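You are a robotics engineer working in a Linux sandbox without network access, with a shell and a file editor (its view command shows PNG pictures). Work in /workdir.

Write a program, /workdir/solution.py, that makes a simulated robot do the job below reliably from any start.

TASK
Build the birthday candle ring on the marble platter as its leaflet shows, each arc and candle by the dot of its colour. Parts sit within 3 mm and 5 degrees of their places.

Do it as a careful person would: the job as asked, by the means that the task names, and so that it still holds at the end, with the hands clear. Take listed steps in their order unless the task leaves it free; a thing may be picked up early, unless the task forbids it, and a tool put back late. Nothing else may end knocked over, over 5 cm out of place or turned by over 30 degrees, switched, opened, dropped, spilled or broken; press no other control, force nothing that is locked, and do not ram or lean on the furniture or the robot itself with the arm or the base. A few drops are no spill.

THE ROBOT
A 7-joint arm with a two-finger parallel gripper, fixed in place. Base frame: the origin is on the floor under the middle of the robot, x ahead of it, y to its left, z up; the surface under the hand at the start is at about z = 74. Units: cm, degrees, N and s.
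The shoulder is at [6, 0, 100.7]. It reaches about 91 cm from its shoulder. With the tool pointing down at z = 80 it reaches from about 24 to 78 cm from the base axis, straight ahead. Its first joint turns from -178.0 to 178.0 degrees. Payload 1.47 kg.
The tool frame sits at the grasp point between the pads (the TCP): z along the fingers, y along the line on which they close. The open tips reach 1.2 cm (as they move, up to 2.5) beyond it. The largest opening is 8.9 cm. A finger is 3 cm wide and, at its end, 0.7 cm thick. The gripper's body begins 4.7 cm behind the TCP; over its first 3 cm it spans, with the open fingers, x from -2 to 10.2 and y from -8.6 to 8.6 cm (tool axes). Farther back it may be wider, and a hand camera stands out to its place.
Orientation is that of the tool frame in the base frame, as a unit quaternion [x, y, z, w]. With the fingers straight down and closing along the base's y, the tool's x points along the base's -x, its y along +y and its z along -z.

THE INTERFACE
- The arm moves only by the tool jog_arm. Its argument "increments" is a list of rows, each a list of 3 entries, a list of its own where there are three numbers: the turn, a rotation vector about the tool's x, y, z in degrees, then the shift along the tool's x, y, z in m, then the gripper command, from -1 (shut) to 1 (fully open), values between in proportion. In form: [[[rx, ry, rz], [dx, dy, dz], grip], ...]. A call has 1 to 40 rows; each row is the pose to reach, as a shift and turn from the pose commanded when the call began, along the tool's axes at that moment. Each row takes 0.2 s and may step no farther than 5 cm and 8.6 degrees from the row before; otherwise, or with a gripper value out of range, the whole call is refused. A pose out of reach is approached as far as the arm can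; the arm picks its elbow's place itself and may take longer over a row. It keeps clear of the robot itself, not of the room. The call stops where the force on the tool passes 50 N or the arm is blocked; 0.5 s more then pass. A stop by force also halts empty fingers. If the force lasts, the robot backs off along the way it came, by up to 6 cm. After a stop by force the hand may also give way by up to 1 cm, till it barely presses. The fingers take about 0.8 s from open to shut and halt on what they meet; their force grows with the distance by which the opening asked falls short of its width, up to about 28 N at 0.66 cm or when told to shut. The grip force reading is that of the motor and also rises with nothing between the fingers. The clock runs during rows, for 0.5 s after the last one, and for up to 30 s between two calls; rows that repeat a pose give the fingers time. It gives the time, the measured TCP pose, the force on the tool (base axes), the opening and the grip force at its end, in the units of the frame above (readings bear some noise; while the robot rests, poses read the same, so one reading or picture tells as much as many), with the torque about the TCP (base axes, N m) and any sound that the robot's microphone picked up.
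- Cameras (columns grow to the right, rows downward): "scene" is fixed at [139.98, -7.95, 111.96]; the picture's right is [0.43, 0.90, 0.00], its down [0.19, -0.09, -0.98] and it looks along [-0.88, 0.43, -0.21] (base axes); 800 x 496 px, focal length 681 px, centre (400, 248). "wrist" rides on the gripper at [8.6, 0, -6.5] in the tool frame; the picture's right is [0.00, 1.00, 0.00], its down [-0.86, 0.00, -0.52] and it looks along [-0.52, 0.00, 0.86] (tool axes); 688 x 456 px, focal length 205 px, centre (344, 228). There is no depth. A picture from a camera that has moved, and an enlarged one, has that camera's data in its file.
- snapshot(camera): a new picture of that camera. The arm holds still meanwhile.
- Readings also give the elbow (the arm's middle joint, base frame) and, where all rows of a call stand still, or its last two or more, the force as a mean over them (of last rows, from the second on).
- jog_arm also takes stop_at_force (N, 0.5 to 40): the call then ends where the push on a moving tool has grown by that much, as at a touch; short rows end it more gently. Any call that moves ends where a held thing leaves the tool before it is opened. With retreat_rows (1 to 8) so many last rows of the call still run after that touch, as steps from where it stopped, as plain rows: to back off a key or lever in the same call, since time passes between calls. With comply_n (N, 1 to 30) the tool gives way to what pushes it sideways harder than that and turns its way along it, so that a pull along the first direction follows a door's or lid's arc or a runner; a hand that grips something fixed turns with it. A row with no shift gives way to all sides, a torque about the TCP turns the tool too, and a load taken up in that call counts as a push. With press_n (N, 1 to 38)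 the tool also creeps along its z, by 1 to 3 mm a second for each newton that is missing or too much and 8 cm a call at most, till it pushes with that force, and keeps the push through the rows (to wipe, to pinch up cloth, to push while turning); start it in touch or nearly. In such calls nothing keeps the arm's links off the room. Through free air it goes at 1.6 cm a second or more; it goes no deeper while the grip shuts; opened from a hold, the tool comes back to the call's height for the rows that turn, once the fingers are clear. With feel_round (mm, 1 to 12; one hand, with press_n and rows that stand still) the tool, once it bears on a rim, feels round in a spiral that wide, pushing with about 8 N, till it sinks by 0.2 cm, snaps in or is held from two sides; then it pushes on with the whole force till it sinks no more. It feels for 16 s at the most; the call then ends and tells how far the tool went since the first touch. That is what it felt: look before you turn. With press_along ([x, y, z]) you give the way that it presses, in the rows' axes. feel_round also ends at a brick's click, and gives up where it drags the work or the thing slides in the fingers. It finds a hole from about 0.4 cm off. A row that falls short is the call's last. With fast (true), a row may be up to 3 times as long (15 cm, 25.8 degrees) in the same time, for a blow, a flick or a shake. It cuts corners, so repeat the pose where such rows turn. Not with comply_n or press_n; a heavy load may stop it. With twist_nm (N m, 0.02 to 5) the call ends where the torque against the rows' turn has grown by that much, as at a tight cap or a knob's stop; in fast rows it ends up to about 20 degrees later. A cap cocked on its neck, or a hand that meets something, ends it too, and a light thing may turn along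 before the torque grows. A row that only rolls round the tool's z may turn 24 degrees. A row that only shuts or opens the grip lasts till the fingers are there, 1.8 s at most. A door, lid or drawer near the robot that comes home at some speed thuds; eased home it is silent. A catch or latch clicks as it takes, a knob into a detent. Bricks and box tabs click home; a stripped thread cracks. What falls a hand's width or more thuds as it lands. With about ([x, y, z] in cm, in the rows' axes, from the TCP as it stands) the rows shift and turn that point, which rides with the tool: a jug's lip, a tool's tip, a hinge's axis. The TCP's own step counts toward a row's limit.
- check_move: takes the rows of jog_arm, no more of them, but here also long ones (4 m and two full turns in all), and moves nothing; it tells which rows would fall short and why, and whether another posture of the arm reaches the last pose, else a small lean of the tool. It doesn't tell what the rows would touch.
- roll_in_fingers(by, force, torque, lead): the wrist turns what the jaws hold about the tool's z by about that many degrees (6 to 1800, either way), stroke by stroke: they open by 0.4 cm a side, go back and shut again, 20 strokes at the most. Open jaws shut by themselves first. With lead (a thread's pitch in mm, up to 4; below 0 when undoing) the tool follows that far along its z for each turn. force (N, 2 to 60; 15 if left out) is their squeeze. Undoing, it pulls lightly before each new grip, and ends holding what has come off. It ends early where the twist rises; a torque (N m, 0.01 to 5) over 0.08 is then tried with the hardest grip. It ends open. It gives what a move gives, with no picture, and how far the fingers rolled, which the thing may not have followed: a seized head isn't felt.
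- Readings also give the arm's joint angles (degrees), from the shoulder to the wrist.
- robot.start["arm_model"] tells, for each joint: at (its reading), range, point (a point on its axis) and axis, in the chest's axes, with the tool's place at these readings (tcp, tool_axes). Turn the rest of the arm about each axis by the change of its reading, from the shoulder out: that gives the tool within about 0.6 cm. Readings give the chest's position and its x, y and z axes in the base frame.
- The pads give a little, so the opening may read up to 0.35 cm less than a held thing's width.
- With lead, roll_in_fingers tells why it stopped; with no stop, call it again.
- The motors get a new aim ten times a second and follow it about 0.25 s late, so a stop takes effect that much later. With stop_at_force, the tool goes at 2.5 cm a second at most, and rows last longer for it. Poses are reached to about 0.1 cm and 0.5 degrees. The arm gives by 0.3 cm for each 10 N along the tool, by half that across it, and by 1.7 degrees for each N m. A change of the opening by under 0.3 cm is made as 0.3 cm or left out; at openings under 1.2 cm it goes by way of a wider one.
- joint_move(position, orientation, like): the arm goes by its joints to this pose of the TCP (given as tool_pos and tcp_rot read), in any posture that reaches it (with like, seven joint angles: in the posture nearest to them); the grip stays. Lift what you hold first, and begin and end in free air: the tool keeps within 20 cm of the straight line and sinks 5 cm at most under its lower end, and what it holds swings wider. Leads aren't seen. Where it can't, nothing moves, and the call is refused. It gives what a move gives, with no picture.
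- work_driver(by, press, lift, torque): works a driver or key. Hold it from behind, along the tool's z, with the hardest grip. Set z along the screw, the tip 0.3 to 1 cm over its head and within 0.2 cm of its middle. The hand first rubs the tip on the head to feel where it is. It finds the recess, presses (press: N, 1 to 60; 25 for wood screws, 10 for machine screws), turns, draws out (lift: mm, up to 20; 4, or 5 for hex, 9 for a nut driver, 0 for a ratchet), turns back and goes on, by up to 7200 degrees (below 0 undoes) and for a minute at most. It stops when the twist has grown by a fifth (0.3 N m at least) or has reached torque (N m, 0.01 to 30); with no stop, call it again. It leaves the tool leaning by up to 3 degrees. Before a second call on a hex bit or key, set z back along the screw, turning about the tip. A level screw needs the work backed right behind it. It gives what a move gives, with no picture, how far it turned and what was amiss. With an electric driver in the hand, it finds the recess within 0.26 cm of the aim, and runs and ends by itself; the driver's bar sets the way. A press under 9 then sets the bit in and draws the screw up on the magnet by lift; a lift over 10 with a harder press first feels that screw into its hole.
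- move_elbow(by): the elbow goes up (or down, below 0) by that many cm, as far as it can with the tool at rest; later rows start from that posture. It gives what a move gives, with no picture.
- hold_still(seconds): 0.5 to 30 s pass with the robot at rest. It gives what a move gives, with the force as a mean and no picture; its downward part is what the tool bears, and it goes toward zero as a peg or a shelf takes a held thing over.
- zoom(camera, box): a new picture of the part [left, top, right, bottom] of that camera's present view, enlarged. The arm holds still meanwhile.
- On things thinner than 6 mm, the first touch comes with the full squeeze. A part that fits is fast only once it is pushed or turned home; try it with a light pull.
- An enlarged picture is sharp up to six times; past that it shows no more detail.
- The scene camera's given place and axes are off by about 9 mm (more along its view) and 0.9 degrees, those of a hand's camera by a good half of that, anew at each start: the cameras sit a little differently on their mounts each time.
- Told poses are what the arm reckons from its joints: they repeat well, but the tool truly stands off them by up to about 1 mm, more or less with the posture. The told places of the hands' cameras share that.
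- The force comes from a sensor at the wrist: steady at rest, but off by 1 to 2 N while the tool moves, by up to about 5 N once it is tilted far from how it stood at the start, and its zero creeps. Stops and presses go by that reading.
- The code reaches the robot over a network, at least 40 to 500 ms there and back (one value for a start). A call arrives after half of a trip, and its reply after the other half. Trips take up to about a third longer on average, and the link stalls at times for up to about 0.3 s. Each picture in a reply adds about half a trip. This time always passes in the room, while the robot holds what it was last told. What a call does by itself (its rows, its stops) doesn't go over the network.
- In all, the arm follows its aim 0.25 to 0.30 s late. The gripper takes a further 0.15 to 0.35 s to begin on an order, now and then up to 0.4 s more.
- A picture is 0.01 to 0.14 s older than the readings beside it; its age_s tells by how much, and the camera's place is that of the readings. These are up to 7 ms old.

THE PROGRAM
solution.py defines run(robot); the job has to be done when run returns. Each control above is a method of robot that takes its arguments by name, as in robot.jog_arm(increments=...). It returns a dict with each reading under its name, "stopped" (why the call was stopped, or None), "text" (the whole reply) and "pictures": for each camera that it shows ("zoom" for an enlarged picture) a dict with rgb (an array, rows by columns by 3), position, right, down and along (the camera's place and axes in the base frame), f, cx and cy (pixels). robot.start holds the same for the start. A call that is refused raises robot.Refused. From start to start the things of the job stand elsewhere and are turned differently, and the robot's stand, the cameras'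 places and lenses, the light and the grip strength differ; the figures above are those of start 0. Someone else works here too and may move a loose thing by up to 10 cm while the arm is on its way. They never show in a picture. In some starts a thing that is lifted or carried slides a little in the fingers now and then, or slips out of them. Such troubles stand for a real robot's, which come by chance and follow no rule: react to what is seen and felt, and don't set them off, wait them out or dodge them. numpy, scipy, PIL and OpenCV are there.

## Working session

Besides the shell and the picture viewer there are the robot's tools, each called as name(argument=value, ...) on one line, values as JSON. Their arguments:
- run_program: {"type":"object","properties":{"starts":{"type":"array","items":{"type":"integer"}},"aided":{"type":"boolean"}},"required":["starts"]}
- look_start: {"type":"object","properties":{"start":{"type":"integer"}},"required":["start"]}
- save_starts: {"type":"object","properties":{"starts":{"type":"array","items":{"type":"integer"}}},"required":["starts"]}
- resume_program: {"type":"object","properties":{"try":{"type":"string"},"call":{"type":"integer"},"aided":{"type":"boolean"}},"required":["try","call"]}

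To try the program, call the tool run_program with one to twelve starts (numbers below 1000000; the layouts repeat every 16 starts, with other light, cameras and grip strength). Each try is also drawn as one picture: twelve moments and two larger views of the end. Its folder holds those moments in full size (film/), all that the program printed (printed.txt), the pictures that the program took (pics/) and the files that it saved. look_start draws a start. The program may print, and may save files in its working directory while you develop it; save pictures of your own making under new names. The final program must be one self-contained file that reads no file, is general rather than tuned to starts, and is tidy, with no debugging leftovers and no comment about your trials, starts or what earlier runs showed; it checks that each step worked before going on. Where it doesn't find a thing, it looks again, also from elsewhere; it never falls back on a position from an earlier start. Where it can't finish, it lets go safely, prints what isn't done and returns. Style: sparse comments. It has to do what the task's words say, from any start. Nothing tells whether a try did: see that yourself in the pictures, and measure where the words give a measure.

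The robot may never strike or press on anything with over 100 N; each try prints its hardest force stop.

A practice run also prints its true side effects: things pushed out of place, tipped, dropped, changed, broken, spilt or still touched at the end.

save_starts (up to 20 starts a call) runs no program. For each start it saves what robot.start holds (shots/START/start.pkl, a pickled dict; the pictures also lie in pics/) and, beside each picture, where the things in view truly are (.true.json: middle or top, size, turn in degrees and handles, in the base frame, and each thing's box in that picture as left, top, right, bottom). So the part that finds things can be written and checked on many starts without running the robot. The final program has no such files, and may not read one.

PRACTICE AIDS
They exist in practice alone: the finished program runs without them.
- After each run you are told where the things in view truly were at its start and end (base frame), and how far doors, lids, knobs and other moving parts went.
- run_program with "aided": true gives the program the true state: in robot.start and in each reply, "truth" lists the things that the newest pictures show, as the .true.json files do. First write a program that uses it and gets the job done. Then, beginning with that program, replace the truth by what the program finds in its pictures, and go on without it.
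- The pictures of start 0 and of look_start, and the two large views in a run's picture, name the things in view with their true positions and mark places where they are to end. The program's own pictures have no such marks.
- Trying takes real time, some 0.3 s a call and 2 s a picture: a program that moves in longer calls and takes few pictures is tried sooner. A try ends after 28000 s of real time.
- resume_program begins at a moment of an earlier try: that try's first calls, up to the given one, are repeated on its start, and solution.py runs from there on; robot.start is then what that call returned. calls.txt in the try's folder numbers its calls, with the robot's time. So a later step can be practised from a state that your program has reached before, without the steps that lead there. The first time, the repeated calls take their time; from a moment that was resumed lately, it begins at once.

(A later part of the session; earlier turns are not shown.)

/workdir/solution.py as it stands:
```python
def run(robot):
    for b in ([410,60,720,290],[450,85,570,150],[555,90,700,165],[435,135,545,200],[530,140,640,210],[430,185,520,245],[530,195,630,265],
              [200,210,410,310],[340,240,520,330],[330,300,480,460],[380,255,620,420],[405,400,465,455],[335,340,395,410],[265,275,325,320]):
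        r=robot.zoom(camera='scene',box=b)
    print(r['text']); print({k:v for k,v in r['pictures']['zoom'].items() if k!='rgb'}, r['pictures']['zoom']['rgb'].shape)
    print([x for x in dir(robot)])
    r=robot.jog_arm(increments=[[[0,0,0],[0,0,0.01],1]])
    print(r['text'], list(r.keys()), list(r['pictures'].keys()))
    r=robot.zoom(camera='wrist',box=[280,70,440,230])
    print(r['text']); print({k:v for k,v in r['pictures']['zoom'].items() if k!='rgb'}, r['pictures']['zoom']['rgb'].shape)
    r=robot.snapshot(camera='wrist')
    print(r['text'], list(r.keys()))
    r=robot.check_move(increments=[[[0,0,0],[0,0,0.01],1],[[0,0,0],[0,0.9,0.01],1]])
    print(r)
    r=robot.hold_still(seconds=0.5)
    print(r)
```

View /workdir/runs/002_start3/film.png

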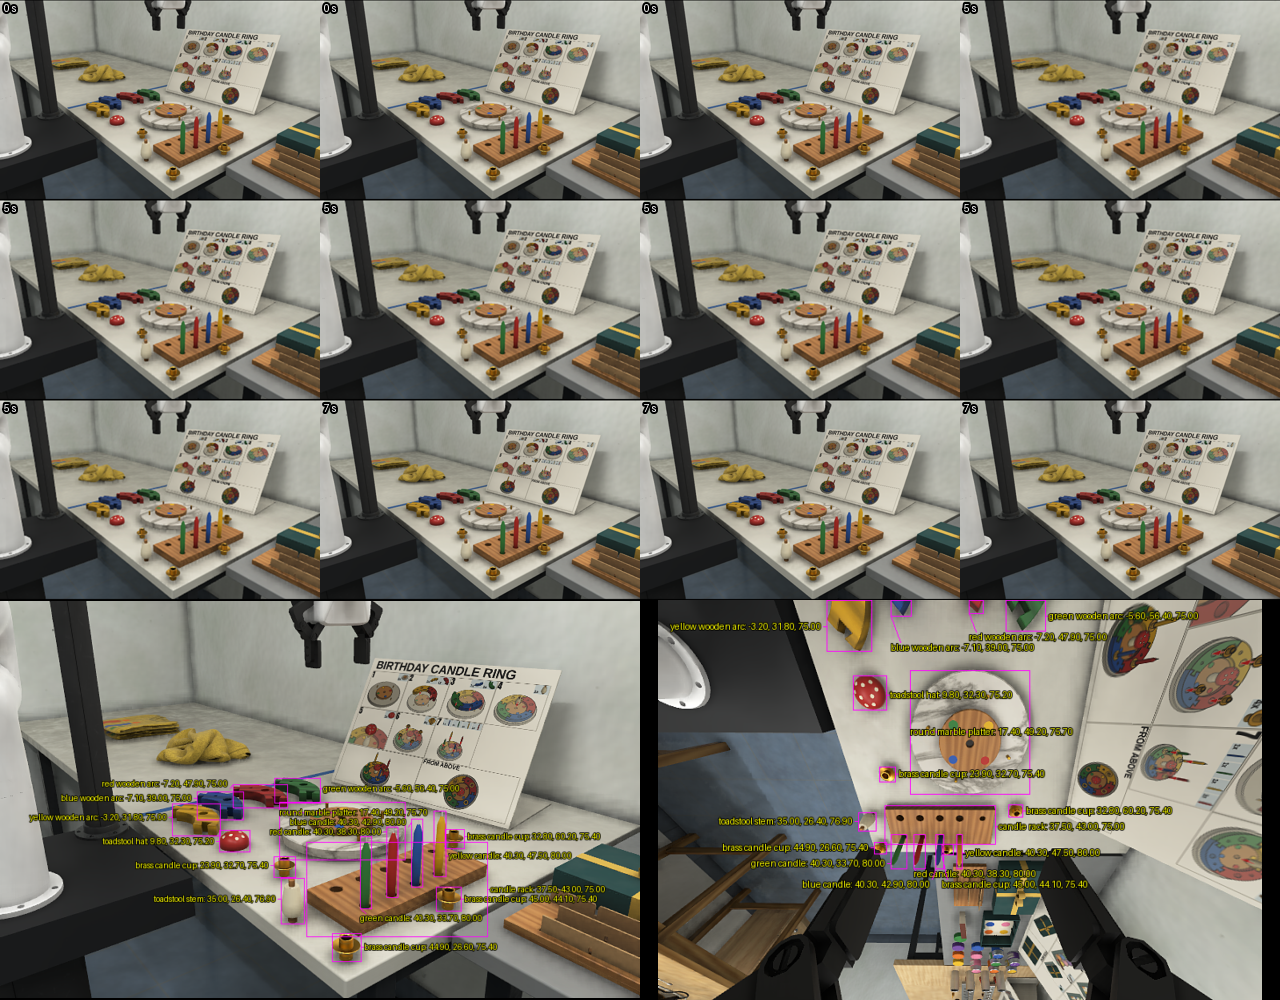

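```bash
cd /workdir; cat > mont.py <<'E'
import sys
from PIL import Image, ImageDraw
def mont(out, files, cols=2, scale=1.0):
    ims=[Image.open(f).convert('RGB') for f in files]
    w=int(max(i.width for i in ims)*scale); h=int(max(i.height for i in ims)*scale)
    rows=(len(ims)+cols-1)//cols
    M=Image.new('RGB',(w*cols,h*rows))
    for k,(i,f) in enumerate(zip(ims,files)):
        if scale!=1: i=i.resize((int(i.width*scale),int(i.height*scale)),Image.LANCZOS)
        ImageDraw.Draw(i).text((3,3),f.split('/')[-1],fill=(255,0,255))
        M.paste(i,((k%cols)*w,(k//cols)*h))
    M.save(out)
if __name__=='__main__':
    mont(sys.argv[1],sys.argv[4:],int(sys.argv[2]),float(sys.argv[3]))
E
R=runs/002_start3/pics; python3 mont.py v/a.png 2 1 $R/00[2-7]_zoom.png;  python3 mont.py v/b.png 2 1 $R/00[89]_zoom.png $R/01[1-4]_zoom.png
```

```text
(no output)
```

View /workdir/v/a.png

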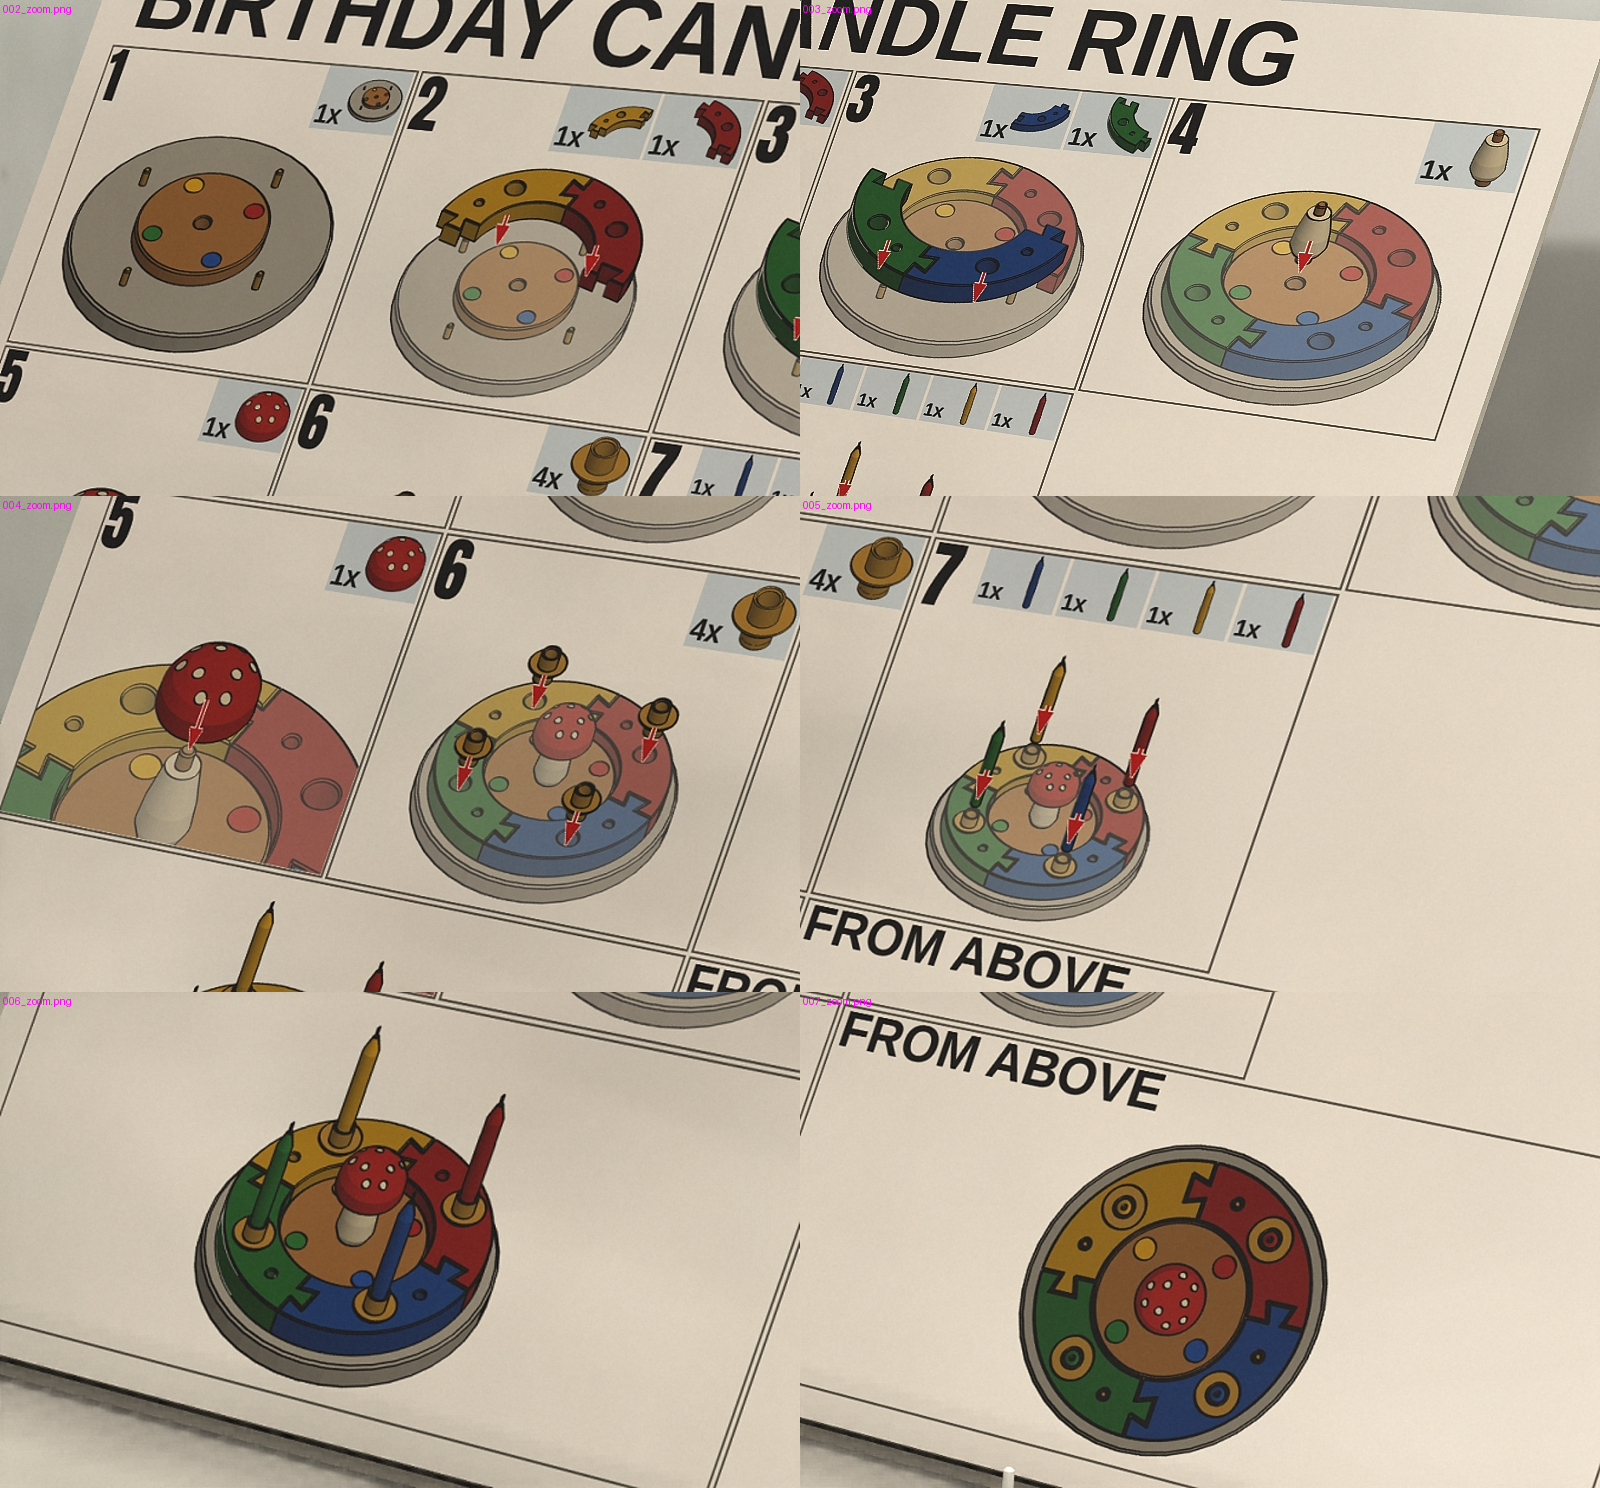

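View /workdir/v/b.png

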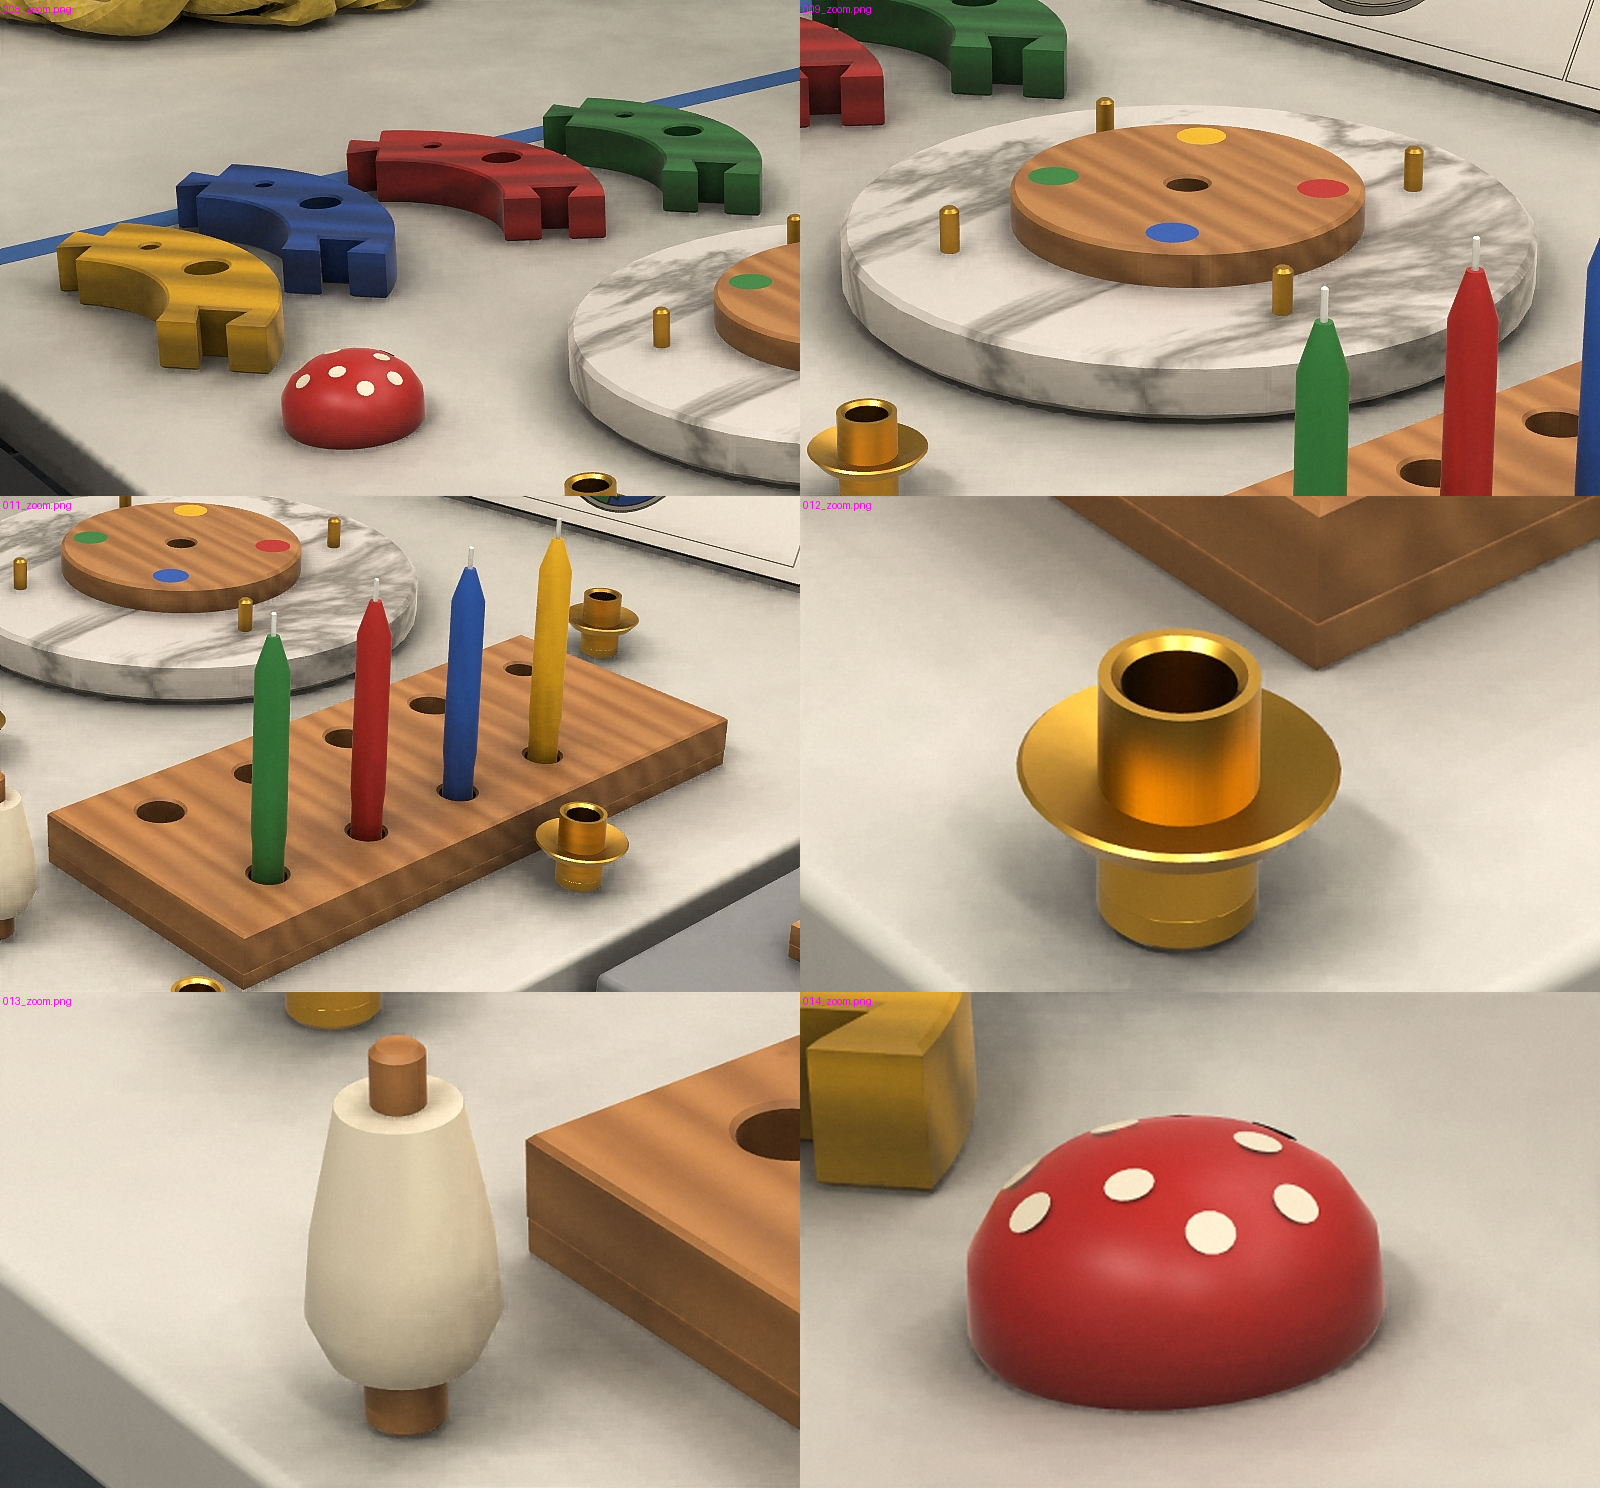

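```bash
cd /workdir; python3 -c "
import pickle,json,numpy as np
from scipy.spatial.transform import Rotation as Ro
np.set_printoptions(precision=4,suppress=True)
A=[]
for s in range(16):
    d=pickle.load(open(f'shots/{s}/start.pkl','rb'))
    w=d['pictures']['wrist']; R=Ro.from_quat(d['tcp_rot']).as_matrix()
    C=np.array([w['right'],w['down'],w['along']]).T
    A.append(np.r_[R.T@(w['position']-d['tool_pos']),(R.T@C).T.ravel()])
    for c in ('scene','wrist'):
        for t in json.load(open(f'shots/{s}/pics/000_{c}.true.json'))['things']:
            if 'leaf' in t['name'] or t['tilt']: print(s,t)
print(np.mean(A,0),np.std(A,0))
for s in (0,5,7): print(pickle.load(open(f'shots/{s}/start.pkl','rb'))['arm_model']['range'])
"
```

```text
5 {'name': 'brass candle cup', 'centre': [52.8, 32.7, 75.3], 'size': [3.2, 3.0, 2.7], 'yaw': -175.0, 'tilt': 62, 'foot_top_z': [73.0, 77.6], 'box': [371, 421, 403, 454]}
5 {'name': 'brass candle cup', 'centre': [52.8, 32.7, 75.3], 'size': [3.2, 3.0, 2.7], 'yaw': -175.0, 'tilt': 62, 'foot_top_z': [73.0, 77.6], 'box': [494, 203, 517, 222]}
7 {'name': 'candle ring leaflet', 'centre': [73.9, -31.8, 87.3], 'size': [42.0, 19.3, 26.5], 'yaw': -93.0, 'tilt': 0, 'foot_top_z': [74.0, 100.5], 'box': [472, 91, 773, 368]}
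7 {'name': 'candle ring leaflet', 'centre': [73.9, -31.8, 87.3], 'size': [42.0, 19.3, 26.5], 'yaw': -93.0, 'tilt': 0, 'foot_top_z': [74.0, 100.5], 'box': [92, 245, 362, 412]}
10 {'name': 'candle ring leaflet', 'centre': [23.7, 76.7, 87.3], 'size': [42.0, 19.3, 26.5], 'yaw': -1.0, 'tilt': 0, 'foot_top_z': [74.0, 100.5], 'box': [550, 93, 800, 353]}
10 {'name': 'candle ring leaflet', 'centre': [23.7, 76.7, 87.3], 'size': [42.0, 19.3, 26.5], 'yaw': -1.0, 'tilt': 0, 'foot_top_z': [74.0, 100.5], 'box': [431, 139, 688, 455]}
13 {'name': 'toadstool stem', 'centre': [59.6, -41.1, 75.6], 'size': [2.8, 2.8, 5.9], 'yaw': -70.0, 'tilt': 75, 'foot_top_z': [73.1, 78.2], 'box': [322, 264, 356, 282]}
13 {'name': 'candle ring leaflet', 'centre': [71.5, -27.3, 87.3], 'size': [42.0, 19.3, 26.5], 'yaw': -91.0, 'tilt': 0, 'foot_top_z': [74.0, 100.5], 'box': [91, 121, 342, 368]}
13 {'name': 'toadstool stem', 'centre': [59.6, -41.1, 75.6], 'size': [2.8, 2.8, 5.9], 'yaw': -70.0, 'tilt': 75, 'foot_top_z': [73.1, 78.2], 'box': [175, 219, 195, 246]}
13 {'name': 'candle ring leaflet', 'centre': [71.5, -27.3, 87.3], 'size': [42.0, 19.3, 26.5], 'yaw': -91.0, 'tilt': 0, 'foot_top_z': [74.0, 100.5], 'box': [70, 237, 355, 424]}
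15 {'name': 'brass candle cup', 'centre': [49.8, 56.7, 75.3], 'size': [3.2, 3.0, 2.7], 'yaw': 42.0, 'tilt': 65, 'foot_top_z': [72.7, 77.8], 'box': [493, 297, 511, 312]}
15 {'name': 'brass candle cup', 'centre': [49.8, 56.7, 75.3], 'size': [3.2, 3.0, 2.7], 'yaw': 42.0, 'tilt': 65, 'foot_top_z': [72.7, 77.8], 'box': [412, 306, 424, 319]}
[ 8.5442 -0.047  -6.5161  0.      1.     -0.0001 -0.8561 -0.     -0.5169
 -0.5169  0.0001  0.8561] [0.0109 0.0184 0.0138 0.001  0.     0.001  0.0006 0.0011 0.001  0.001
 0.0008 0.0006]
[[-175.0, 175.0], [-116.0, 118.0], [-175.0, 175.0], [-3.0, 181.0], [-175.0, 175.0], [-95.0, 178.0], [-175.0, 175.0]]
[[-175.0, 175.0], [-116.0, 118.0], [-175.0, 175.0], [-3.0, 181.0], [-175.0, 175.0], [-95.0, 178.0], [-175.0, 175.0]]
[[-175.0, 175.0], [-116.0, 118.0], [-175.0, 175.0], [-3.0, 181.0], [-175.0, 175.0], [-95.0, 178.0], [-175.0, 175.0]]
```

```bash
cd /workdir; mkdir -p dev; cat > dev/mini.py <<'E'
import numpy as np, pickle, json
from scipy.spatial.transform import Rotation as Ro
def down(psi, lean=0):
    c,s=np.cos(np.radians(psi)),np.sin(np.radians(psi))
    return np.array([[c,s,0],[s,-c,0],[0,0,-1.]])@Ro.from_euler('y',lean,degrees=True).as_matrix()
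CP=np.array([8.544,-0.047,-6.516]); CR=np.array([[0,1,0],[-0.85605,0,-0.5169],[-0.5169,0,0.85605]]).T
class Arm:
    def __init__(s,robot):
        s.r=robot; s.g=1; s.up(robot.start); s.cp,s.cR=s.p.copy(),s.R.copy(); s.log=[]
    def up(s,r):
        s.last=r; s.p=np.array(r['tool_pos']); s.R=Ro.from_quat(r['tcp_rot']).as_matrix()
    def go(s,p,R=None,g=None,step=3,hold=1,**k):
        if R is None: R=s.cR
        if g is not None: s.g=g
        p=np.array(p,float)
        d=s.cR.T@(p-s.cp); w=Ro.from_matrix(s.cR.T@R).as_rotvec(degrees=True)
        n=int(max(1,np.ceil(np.linalg.norm(d)/step),np.ceil(np.linalg.norm(w)/8)))
        rows=[[(w*t).tolist(),(d*t/100).tolist(),s.g] for t in list(np.arange(1,n+1)/n)+[1]*hold]
        r=s.r.jog_arm(increments=rows,**k); s.up(r); s.cp,s.cR=p,R
        print('go',np.round(p,2),'err',np.round(s.p-p,2),np.round(Ro.from_matrix(s.R@R.T).as_rotvec(degrees=True),2),'gap',r['finger_gap'],r['gripper_force'],'F',r['contact_force'],r.get('mean force'),r['joint angles'],r['stopped'],r['clock'])
        if r['stopped']: s.cp,s.cR=s.p.copy(),s.R.copy()
        return r
    def look(s,P,rad,cam='wrist'):
        if cam=='wrist': c=s.p+s.R@CP; C=s.R@CR; f,cx,cy=205.2,344,228
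        else:
            w=s.r.start['pictures']['scene']; c=w['position']; C=np.array([w['right'],w['down'],w['along']]).T; f,cx,cy=w['f'],400,248
        q=C.T@(np.array(P)-c); u=cx+f*q[0]/q[2]; v=cy+f*q[1]/q[2]; h=f*rad/q[2]*np.linalg.norm(q)/q[2]
        b=[max(0,u-h),max(0,v-h),min(2*cx,u+h),min(2*cy,v+h)]
        r=s.r.zoom(camera=cam,box=[int(x) for x in b]); print('look',cam,np.round(b),r['text'])
E
cat dev/mini.py > solution.py; cat >> solution.py <<'E'
import time
def run(robot):
    a=Arm(robot); t0=time.time()
    def view(P,psi,back,h,rad,lean=0):
        R=down(psi,lean); x=down(psi)[:,0]
        c=np.array(P)+x*back+[0,0,h]
        a.go(c-R@CP,R); a.look(P,rad)
    P=[17.4,49.2,76.5]
    view(P,180,6,26,11); robot.snapshot(camera='wrist')
    view(P,240,8,20,10)
    view(P,180,8,16,9)
    view(P,120,8,22,10)
    view(P,60,8,22,10)
    view(P,0,8,22,10)
    view(P,-45,12,18,10)
    view(P,-90,8,16,9)
    view(P,-90,0,22,10,25)
    view(P,-90,18,16,9,-25)
    view(P,-90,3,13,4)
    a.go([17,45,95],down(0)); a.go([5,45,95],down(90))
    P=[-7.2,47.9,76]
    view(P,90,2,20,6); view(P,30,5,18,7); view(P,-40,8,16,7); view(P,90,2,12,5); view(P,180,8,16,7)
    P=[9.8,32.3,75]
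    a.go([9.8,40,92],down(90)); view(P,90,1,14,3); view(P,90,9,13,3)
    P=[23.9,32.7,75.4]
    a.go([23.9,36,92],down(90)); view(P,90,1,14,2); view(P,90,9,13,2)
    a.go([20,40,95],down(90))
    print(time.time()-t0)
    for psi in (-37,53):
        a.go([25,37,95],down(psi))
        for g in (1,0,-1):
            a.go(a.cp,g=g,hold=5); a.look(a.p+[0,0,6],10,'scene')
            if psi==53: robot.snapshot(camera='wrist')
    a.go([8,40,85],down(53)); a.look(a.p+[0,0,15],20,'scene')
    a.go([8,40,85],down(143),g=1); a.look(a.p+[0,0,15],20,'scene')
    print(time.time()-t0)
E
```

```text
(no output)
```

run_program(starts=[3])

```text
start 3: the program ran to its end; ended at 100 s after 67 calls; force stops 0; side effects: none; picture: runs/003_start3/film.png
truly, at the start (base frame, cm): round marble platter middle [17.4, 49.2, 75.7], turned -1.0 degrees; red wooden arc middle [-7.2, 47.9, 75.0], turned 57.0 degrees; brass candle cup middle [23.9, 32.7, 75.4], turned -5.0 degrees; red candle middle [40.3, 38.3, 80.0], turned 0.0 degrees; yellow wooden arc middle [-3.2, 31.8, 75.0], turned 42.0 degrees; brass candle cup middle [45.0, 44.1, 75.4], turned -127.0 degrees; yellow candle middle [40.3, 47.5, 80.0], turned 0.0 degrees; green wooden arc middle [-5.6, 56.4, 75.0], turned 43.0 degrees; brass candle cup middle [44.9, 26.6, 75.4], turned 59.0 degrees; green candle middle [40.3, 33.7, 80.0], turned 0.0 degrees; blue wooden arc middle [-7.1, 39.0, 75.0], turned 43.0 degrees; brass candle cup middle [32.8, 60.2, 75.4], turned -31.0 degrees; blue candle middle [40.3, 42.9, 80.0], turned 0.0 degrees; toadstool stem middle [35.0, 26.4, 76.9], turned -118.0 degrees; toadstool hat middle [9.8, 32.3, 75.2], turned 66.0 degrees; candle rack middle [37.5,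 43.0, 75.0], turned 0.0 degrees
truly, at the end (base frame, cm): round marble platter middle [17.4, 49.2, 75.7], turned -1.0 degrees; red wooden arc middle [-7.2, 47.9, 75.0], turned 57.0 degrees; brass candle cup middle [23.9, 32.7, 75.4], turned -5.0 degrees; red candle middle [40.3, 38.3, 80.0], turned 0.0 degrees; yellow wooden arc middle [-3.2, 31.8, 75.0], turned 42.0 degrees; brass candle cup middle [45.0, 44.1, 75.4], turned -127.0 degrees; yellow candle middle [40.3, 47.5, 80.0], turned 0.0 degrees; green wooden arc middle [-5.6, 56.4, 75.0], turned 43.0 degrees; brass candle cup middle [44.9, 26.6, 75.4], turned 59.0 degrees; green candle middle [40.3, 33.7, 80.0], turned 0.0 degrees; blue wooden arc middle [-7.1, 39.0, 75.0], turned 43.0 degrees; brass candle cup middle [32.8, 60.2, 75.4], turned -31.0 degrees; blue candle middle [40.3, 42.9, 80.0], turned 0.0 degrees; toadstool stem middle [35.0, 26.4, 76.9], turned -118.0 degrees; toadstool hat middle [9.8, 32.3, 75.2], turned 66.0 degrees; candle rack middle [37.5, 43.0, 75.0], turned 0.0 degrees
7.2, -0.5, 35.0, -28.2] None 65.6
look wrist [318. 215. 370. 267.] 8.77 times; it has an f, cx and cy of its own
go [20. 40. 95.] err [0.   0.   0.04] [ 0.08 -0.08  0.16] gap 8.88 0.1 F [0.0, -0.1, 0.0] None [71.2, -7.7, -0.5, 128.2, -0.2, 59.3, -19.4] None 68.1
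43.95027041435242
go [25. 37. 95.] err [ 0.02 -0.02  0.03] [ 0.07 -0.15 -0.09] gap 8.88 0.0 F [0.0, 0.0, 0.3] None [61.5, -9.2, 1.3, 129.8, 0.0, 59.3, 99.8] None 72.2
go [25. 37. 95.] err [ 0.02 -0.01  0.02] [ 0.07 -0.15  0.02] gap 8.88 0.0 F [0.2, -0.1, 0.3] [0.11, -0.1, 0.2] [61.5, -9.2, 1.3, 129.8, 0.0, 59.3, 99.8] None 74.2
look scene [302.  19. 488. 204.] 2.67 times; it has an f, cx and cy of its own
go [25. 37. 95.] err [ 0.02 -0.01  0.02] [ 0.07 -0.15  0.02] gap 4.47 0.0 F [0.2, -0.2, 0.2] [0.1, -0.1, 0.2] [61.5, -9.2, 1.3, 129.8, 0.0, 59.3, 99.8] None 77.3
look scene [302.  19. 488. 204.] 2.67 times; it has an f, cx and cy of its own
go [25. 37. 95.] err [ 0.02 -0.01  0.02] [ 0.07 -0.15  0.02] gap 0.0 21.2 F [0.0, 0.0, 0.2] [0.12, -0.1, 0.19] [61.5, -9.2, 1.3, 129.8, 0.0, 59.3, 99.8] None 80.1
look scene [302.  19. 488. 204.] 2.67 times; it has an f, cx and cy of its own
go [25. 37. 95.] err [0.   0.03 0.03] [0.1  0.05 0.13] gap 0.0 21.4 F [0.2, 0.1, -0.2] None [65.6, -9.1, -2.7, 129.7, -0.4, 59.3, 10.1] None 83.8
go [25. 37. 95.] err [0.   0.03 0.02] [ 0.1   0.05 -0.02] gap 8.88 0.0 F [0.3, 0.2, -0.3] [0.25, 0.08, -0.14] [65.6, -9.1, -2.7, 129.7, -0.4, 59.3, 10.2] None 86.7
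look scene [303.  19. 488. 204.] 2.67 times; it has an f, cx and cy of its own
go [25. 37. 95.] err [0.   0.03 0.02] [ 0.1   0.05 -0.02] gap 4.47 0.1 F [0.2, 0.2, 0.2] [0.22, 0.07, -0.15] [65.6, -9.1, -2.7, 129.7, -0.4, 59.3, 10.2] None 90.1
look scene [303.  19. 488. 204.] 2.67 times; it has an f, cx and cy of its own
go [25. 37. 95.] err [0.   0.03 0.02] [ 0.1   0.05 -0.02] gap 0.0 21.3 F [0.3, 0.0, 0.0] [0.19, 0.08, -0.15] [65.6, -9.1, -2.7, 129.7, -0.4, 59.3, 10.1] None 93.2
look scene [303.  19. 488. 204.] 2.67 times; it has an f, cx and cy of its own
go [ 8. 40. 85.] err [-0.02 -0.01  0.  ] [0.1  0.05 0.13] gap 0.0 20.9 F [0.3, 0.1, 0.2] None [74.4, -2.6, 12.8, 141.1, 0.9, 41.4, 33.4] None 96.2
look scene [180.   0. 492. 259.] 1.92 times; it has an f, cx and cy of its own
go [ 8. 40. 85.] err [0.   0.   0.02] [-0.07  0.15 -0.09] gap 8.88 0.2 F [0.1, -0.2, 0.0] None [74.7, -2.6, 12.4, 141.0, 1.0, 41.6, -56.6] None 99.8
look scene [180.   0. 492. 259.] 1.92 times; it has an f, cx and cy of its own
65.87828516960144
```

```bash
cd /workdir; R=runs/003_start3; grep ^go $R/printed.txt | head -14 | cut -c1-170; ls $R/pics/*.png | xargs -n1 basename | tr '\n' ' '; python3 mont.py v/a.png 4 0.6 $(ls $R/pics/*zoom.png | head -20); python3 mont.py v/b.png 3 0.75 $(ls $R/pics/*.png | tail -11)
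```

```text
go [19.94 49.25 95.98] err [ 0.03  0.   -0.02] [-0.11  0.    0.34] gap 8.88 0.0 F [0.2, -0.1, 0.3] None [73.6, 8.4, 0.7, 107.9, -0.1, 63.7, -106.1] None 1.7
go [17.63 49.69 89.98] err [-0.02  0.07 -0.  ] [-0.1  -0.06  0.26] gap 8.88 0.1 F [0.2, 0.0, 0.2] None [69.3, 12.0, 8.1, 113.7, -2.1, 54.6, -161.8] None 4.8
go [17.94 49.25 85.98] err [0.02 0.08 0.02] [-0.23  0.   -0.11] gap 8.88 0.0 F [0.1, 0.0, -0.2] None [76.7, 14.7, -0.4, 117.0, 0.1, 48.5, -103.6] None 7.7
go [17.71 48.75 91.98] err [-0.    0.05  0.02] [ 0.14 -0.21  0.16] gap 8.88 0.1 F [-0.1, -0.3, -0.3] None [80.1, 8.6, -3.7, 114.5, 0.5, 56.7, -44.1] None 10.6
go [17.17 48.71 91.98] err [0.03 0.03 0.02] [ 0.26  0.02 -0.16] gap 8.88 0.1 F [0.2, 0.1, 0.1] None [82.2, 8.3, -5.4, 114.9, 1.0, 56.6, 16.4] None 13.4
go [16.86 49.15 91.98] err [0.05 0.05 0.02] [ 0.11 -0.23  0.  ] gap 8.88 0.0 F [0.2, -0.1, -0.2] None [90.8, 9.3, -13.9, 114.0, 2.5, 56.9, 75.7] None 16.3
go [19.81 46.72 87.98] err [-0.    0.04  0.02] [-0.19 -0.17 -0.13] gap 8.88 0.0 F [0.2, 0.0, 0.0] None [90.2, 9.8, -17.2, 120.5, 3.5, 50.3, 116.2] None 18.9
go [17.35 49.74 85.98] err [ 0.01  0.05 -0.  ] [0.   0.   0.16] gap 8.88 0.0 F [-0.2, 0.1, 0.0] None [98.2, 16.3, -22.2, 116.4, 8.1, 48.8, 161.3] None 21.3
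go [17.35 54.19 88.98] err [-0.02  0.03 -0.05] [0.01 0.05 0.24] gap 8.88 0.0 F [0.6, -0.2, 0.3] None [92.1, 44.6, -19.8, 66.2, 7.3, 95.6, 163.7] None 23.4
go [17.35 41.7  90.21] err [-0.01  0.03 -0.02] [0.08 0.01 0.33] gap 8.88 0.0 F [-0.4, 0.1, -0.2] None [96.7, -15.4, -24.2, 153.1, 4.9, 17.1, 157.4] None 26.0
go [17.35 54.74 82.98] err [ 0.07  0.03 -0.01] [-0.08 -0.08 -0.  ] gap 8.88 0.1 F [-0.1, 0.2, -0.2] None [100.0, 28.5, -24.5, 105.2, 14.9, 49.6, 158.3] None 28.4
go [17. 45. 95.] err [ 0.04  0.   -0.02] [ 0.11 -0.23  0.23] gap 8.88 0.1 F [0.3, 0.1, -0.3] None [92.3, -0.3, -16.0, 120.2, -0.3, 59.9, 76.2] None 32.1
go [ 5. 45. 95.] err [ 0.03 -0.01  0.03] [ 0.32 -0.16  0.  ] gap 8.88 0.1 F [0.1, 0.1, 0.2] None [97.2, -2.8, -5.9, 123.0, -0.4, 59.5, 1.5] None 35.5
go [-7.15 41.36 89.48] err [-0.04  0.01 -0.04] [ 0.24 -0.08  0.  ] gap 8.88 0.1 F [0.2, -0.1, -0.3] None [103.1, -1.5, 4.6, 131.4, 0.0, 49.9, 17.7] None 37.4
000_scene.png 000_wrist.png 002_zoom.png 003_wrist.png 005_zoom.png 008_zoom.png 011_zoom.png 013_zoom.png 016_zoom.png 018_zoom.png 021_zoom.png 023_zoom.png 025_zoom.png 028_zoom.png 033_zoom.png 035_zoom.png 038_zoom.png 041_zoom.png 043_zoom.png 047_zoom.png 049_zoom.png 053_zoom.png 055_zoom.png 061_zoom.png 063_zoom.png 066_zoom.png 070_zoom.png 071_wrist.png 073_zoom.png 074_wrist.png 077_zoom.png 078_wrist.png 080_zoom.png 083_zoom.png 
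```

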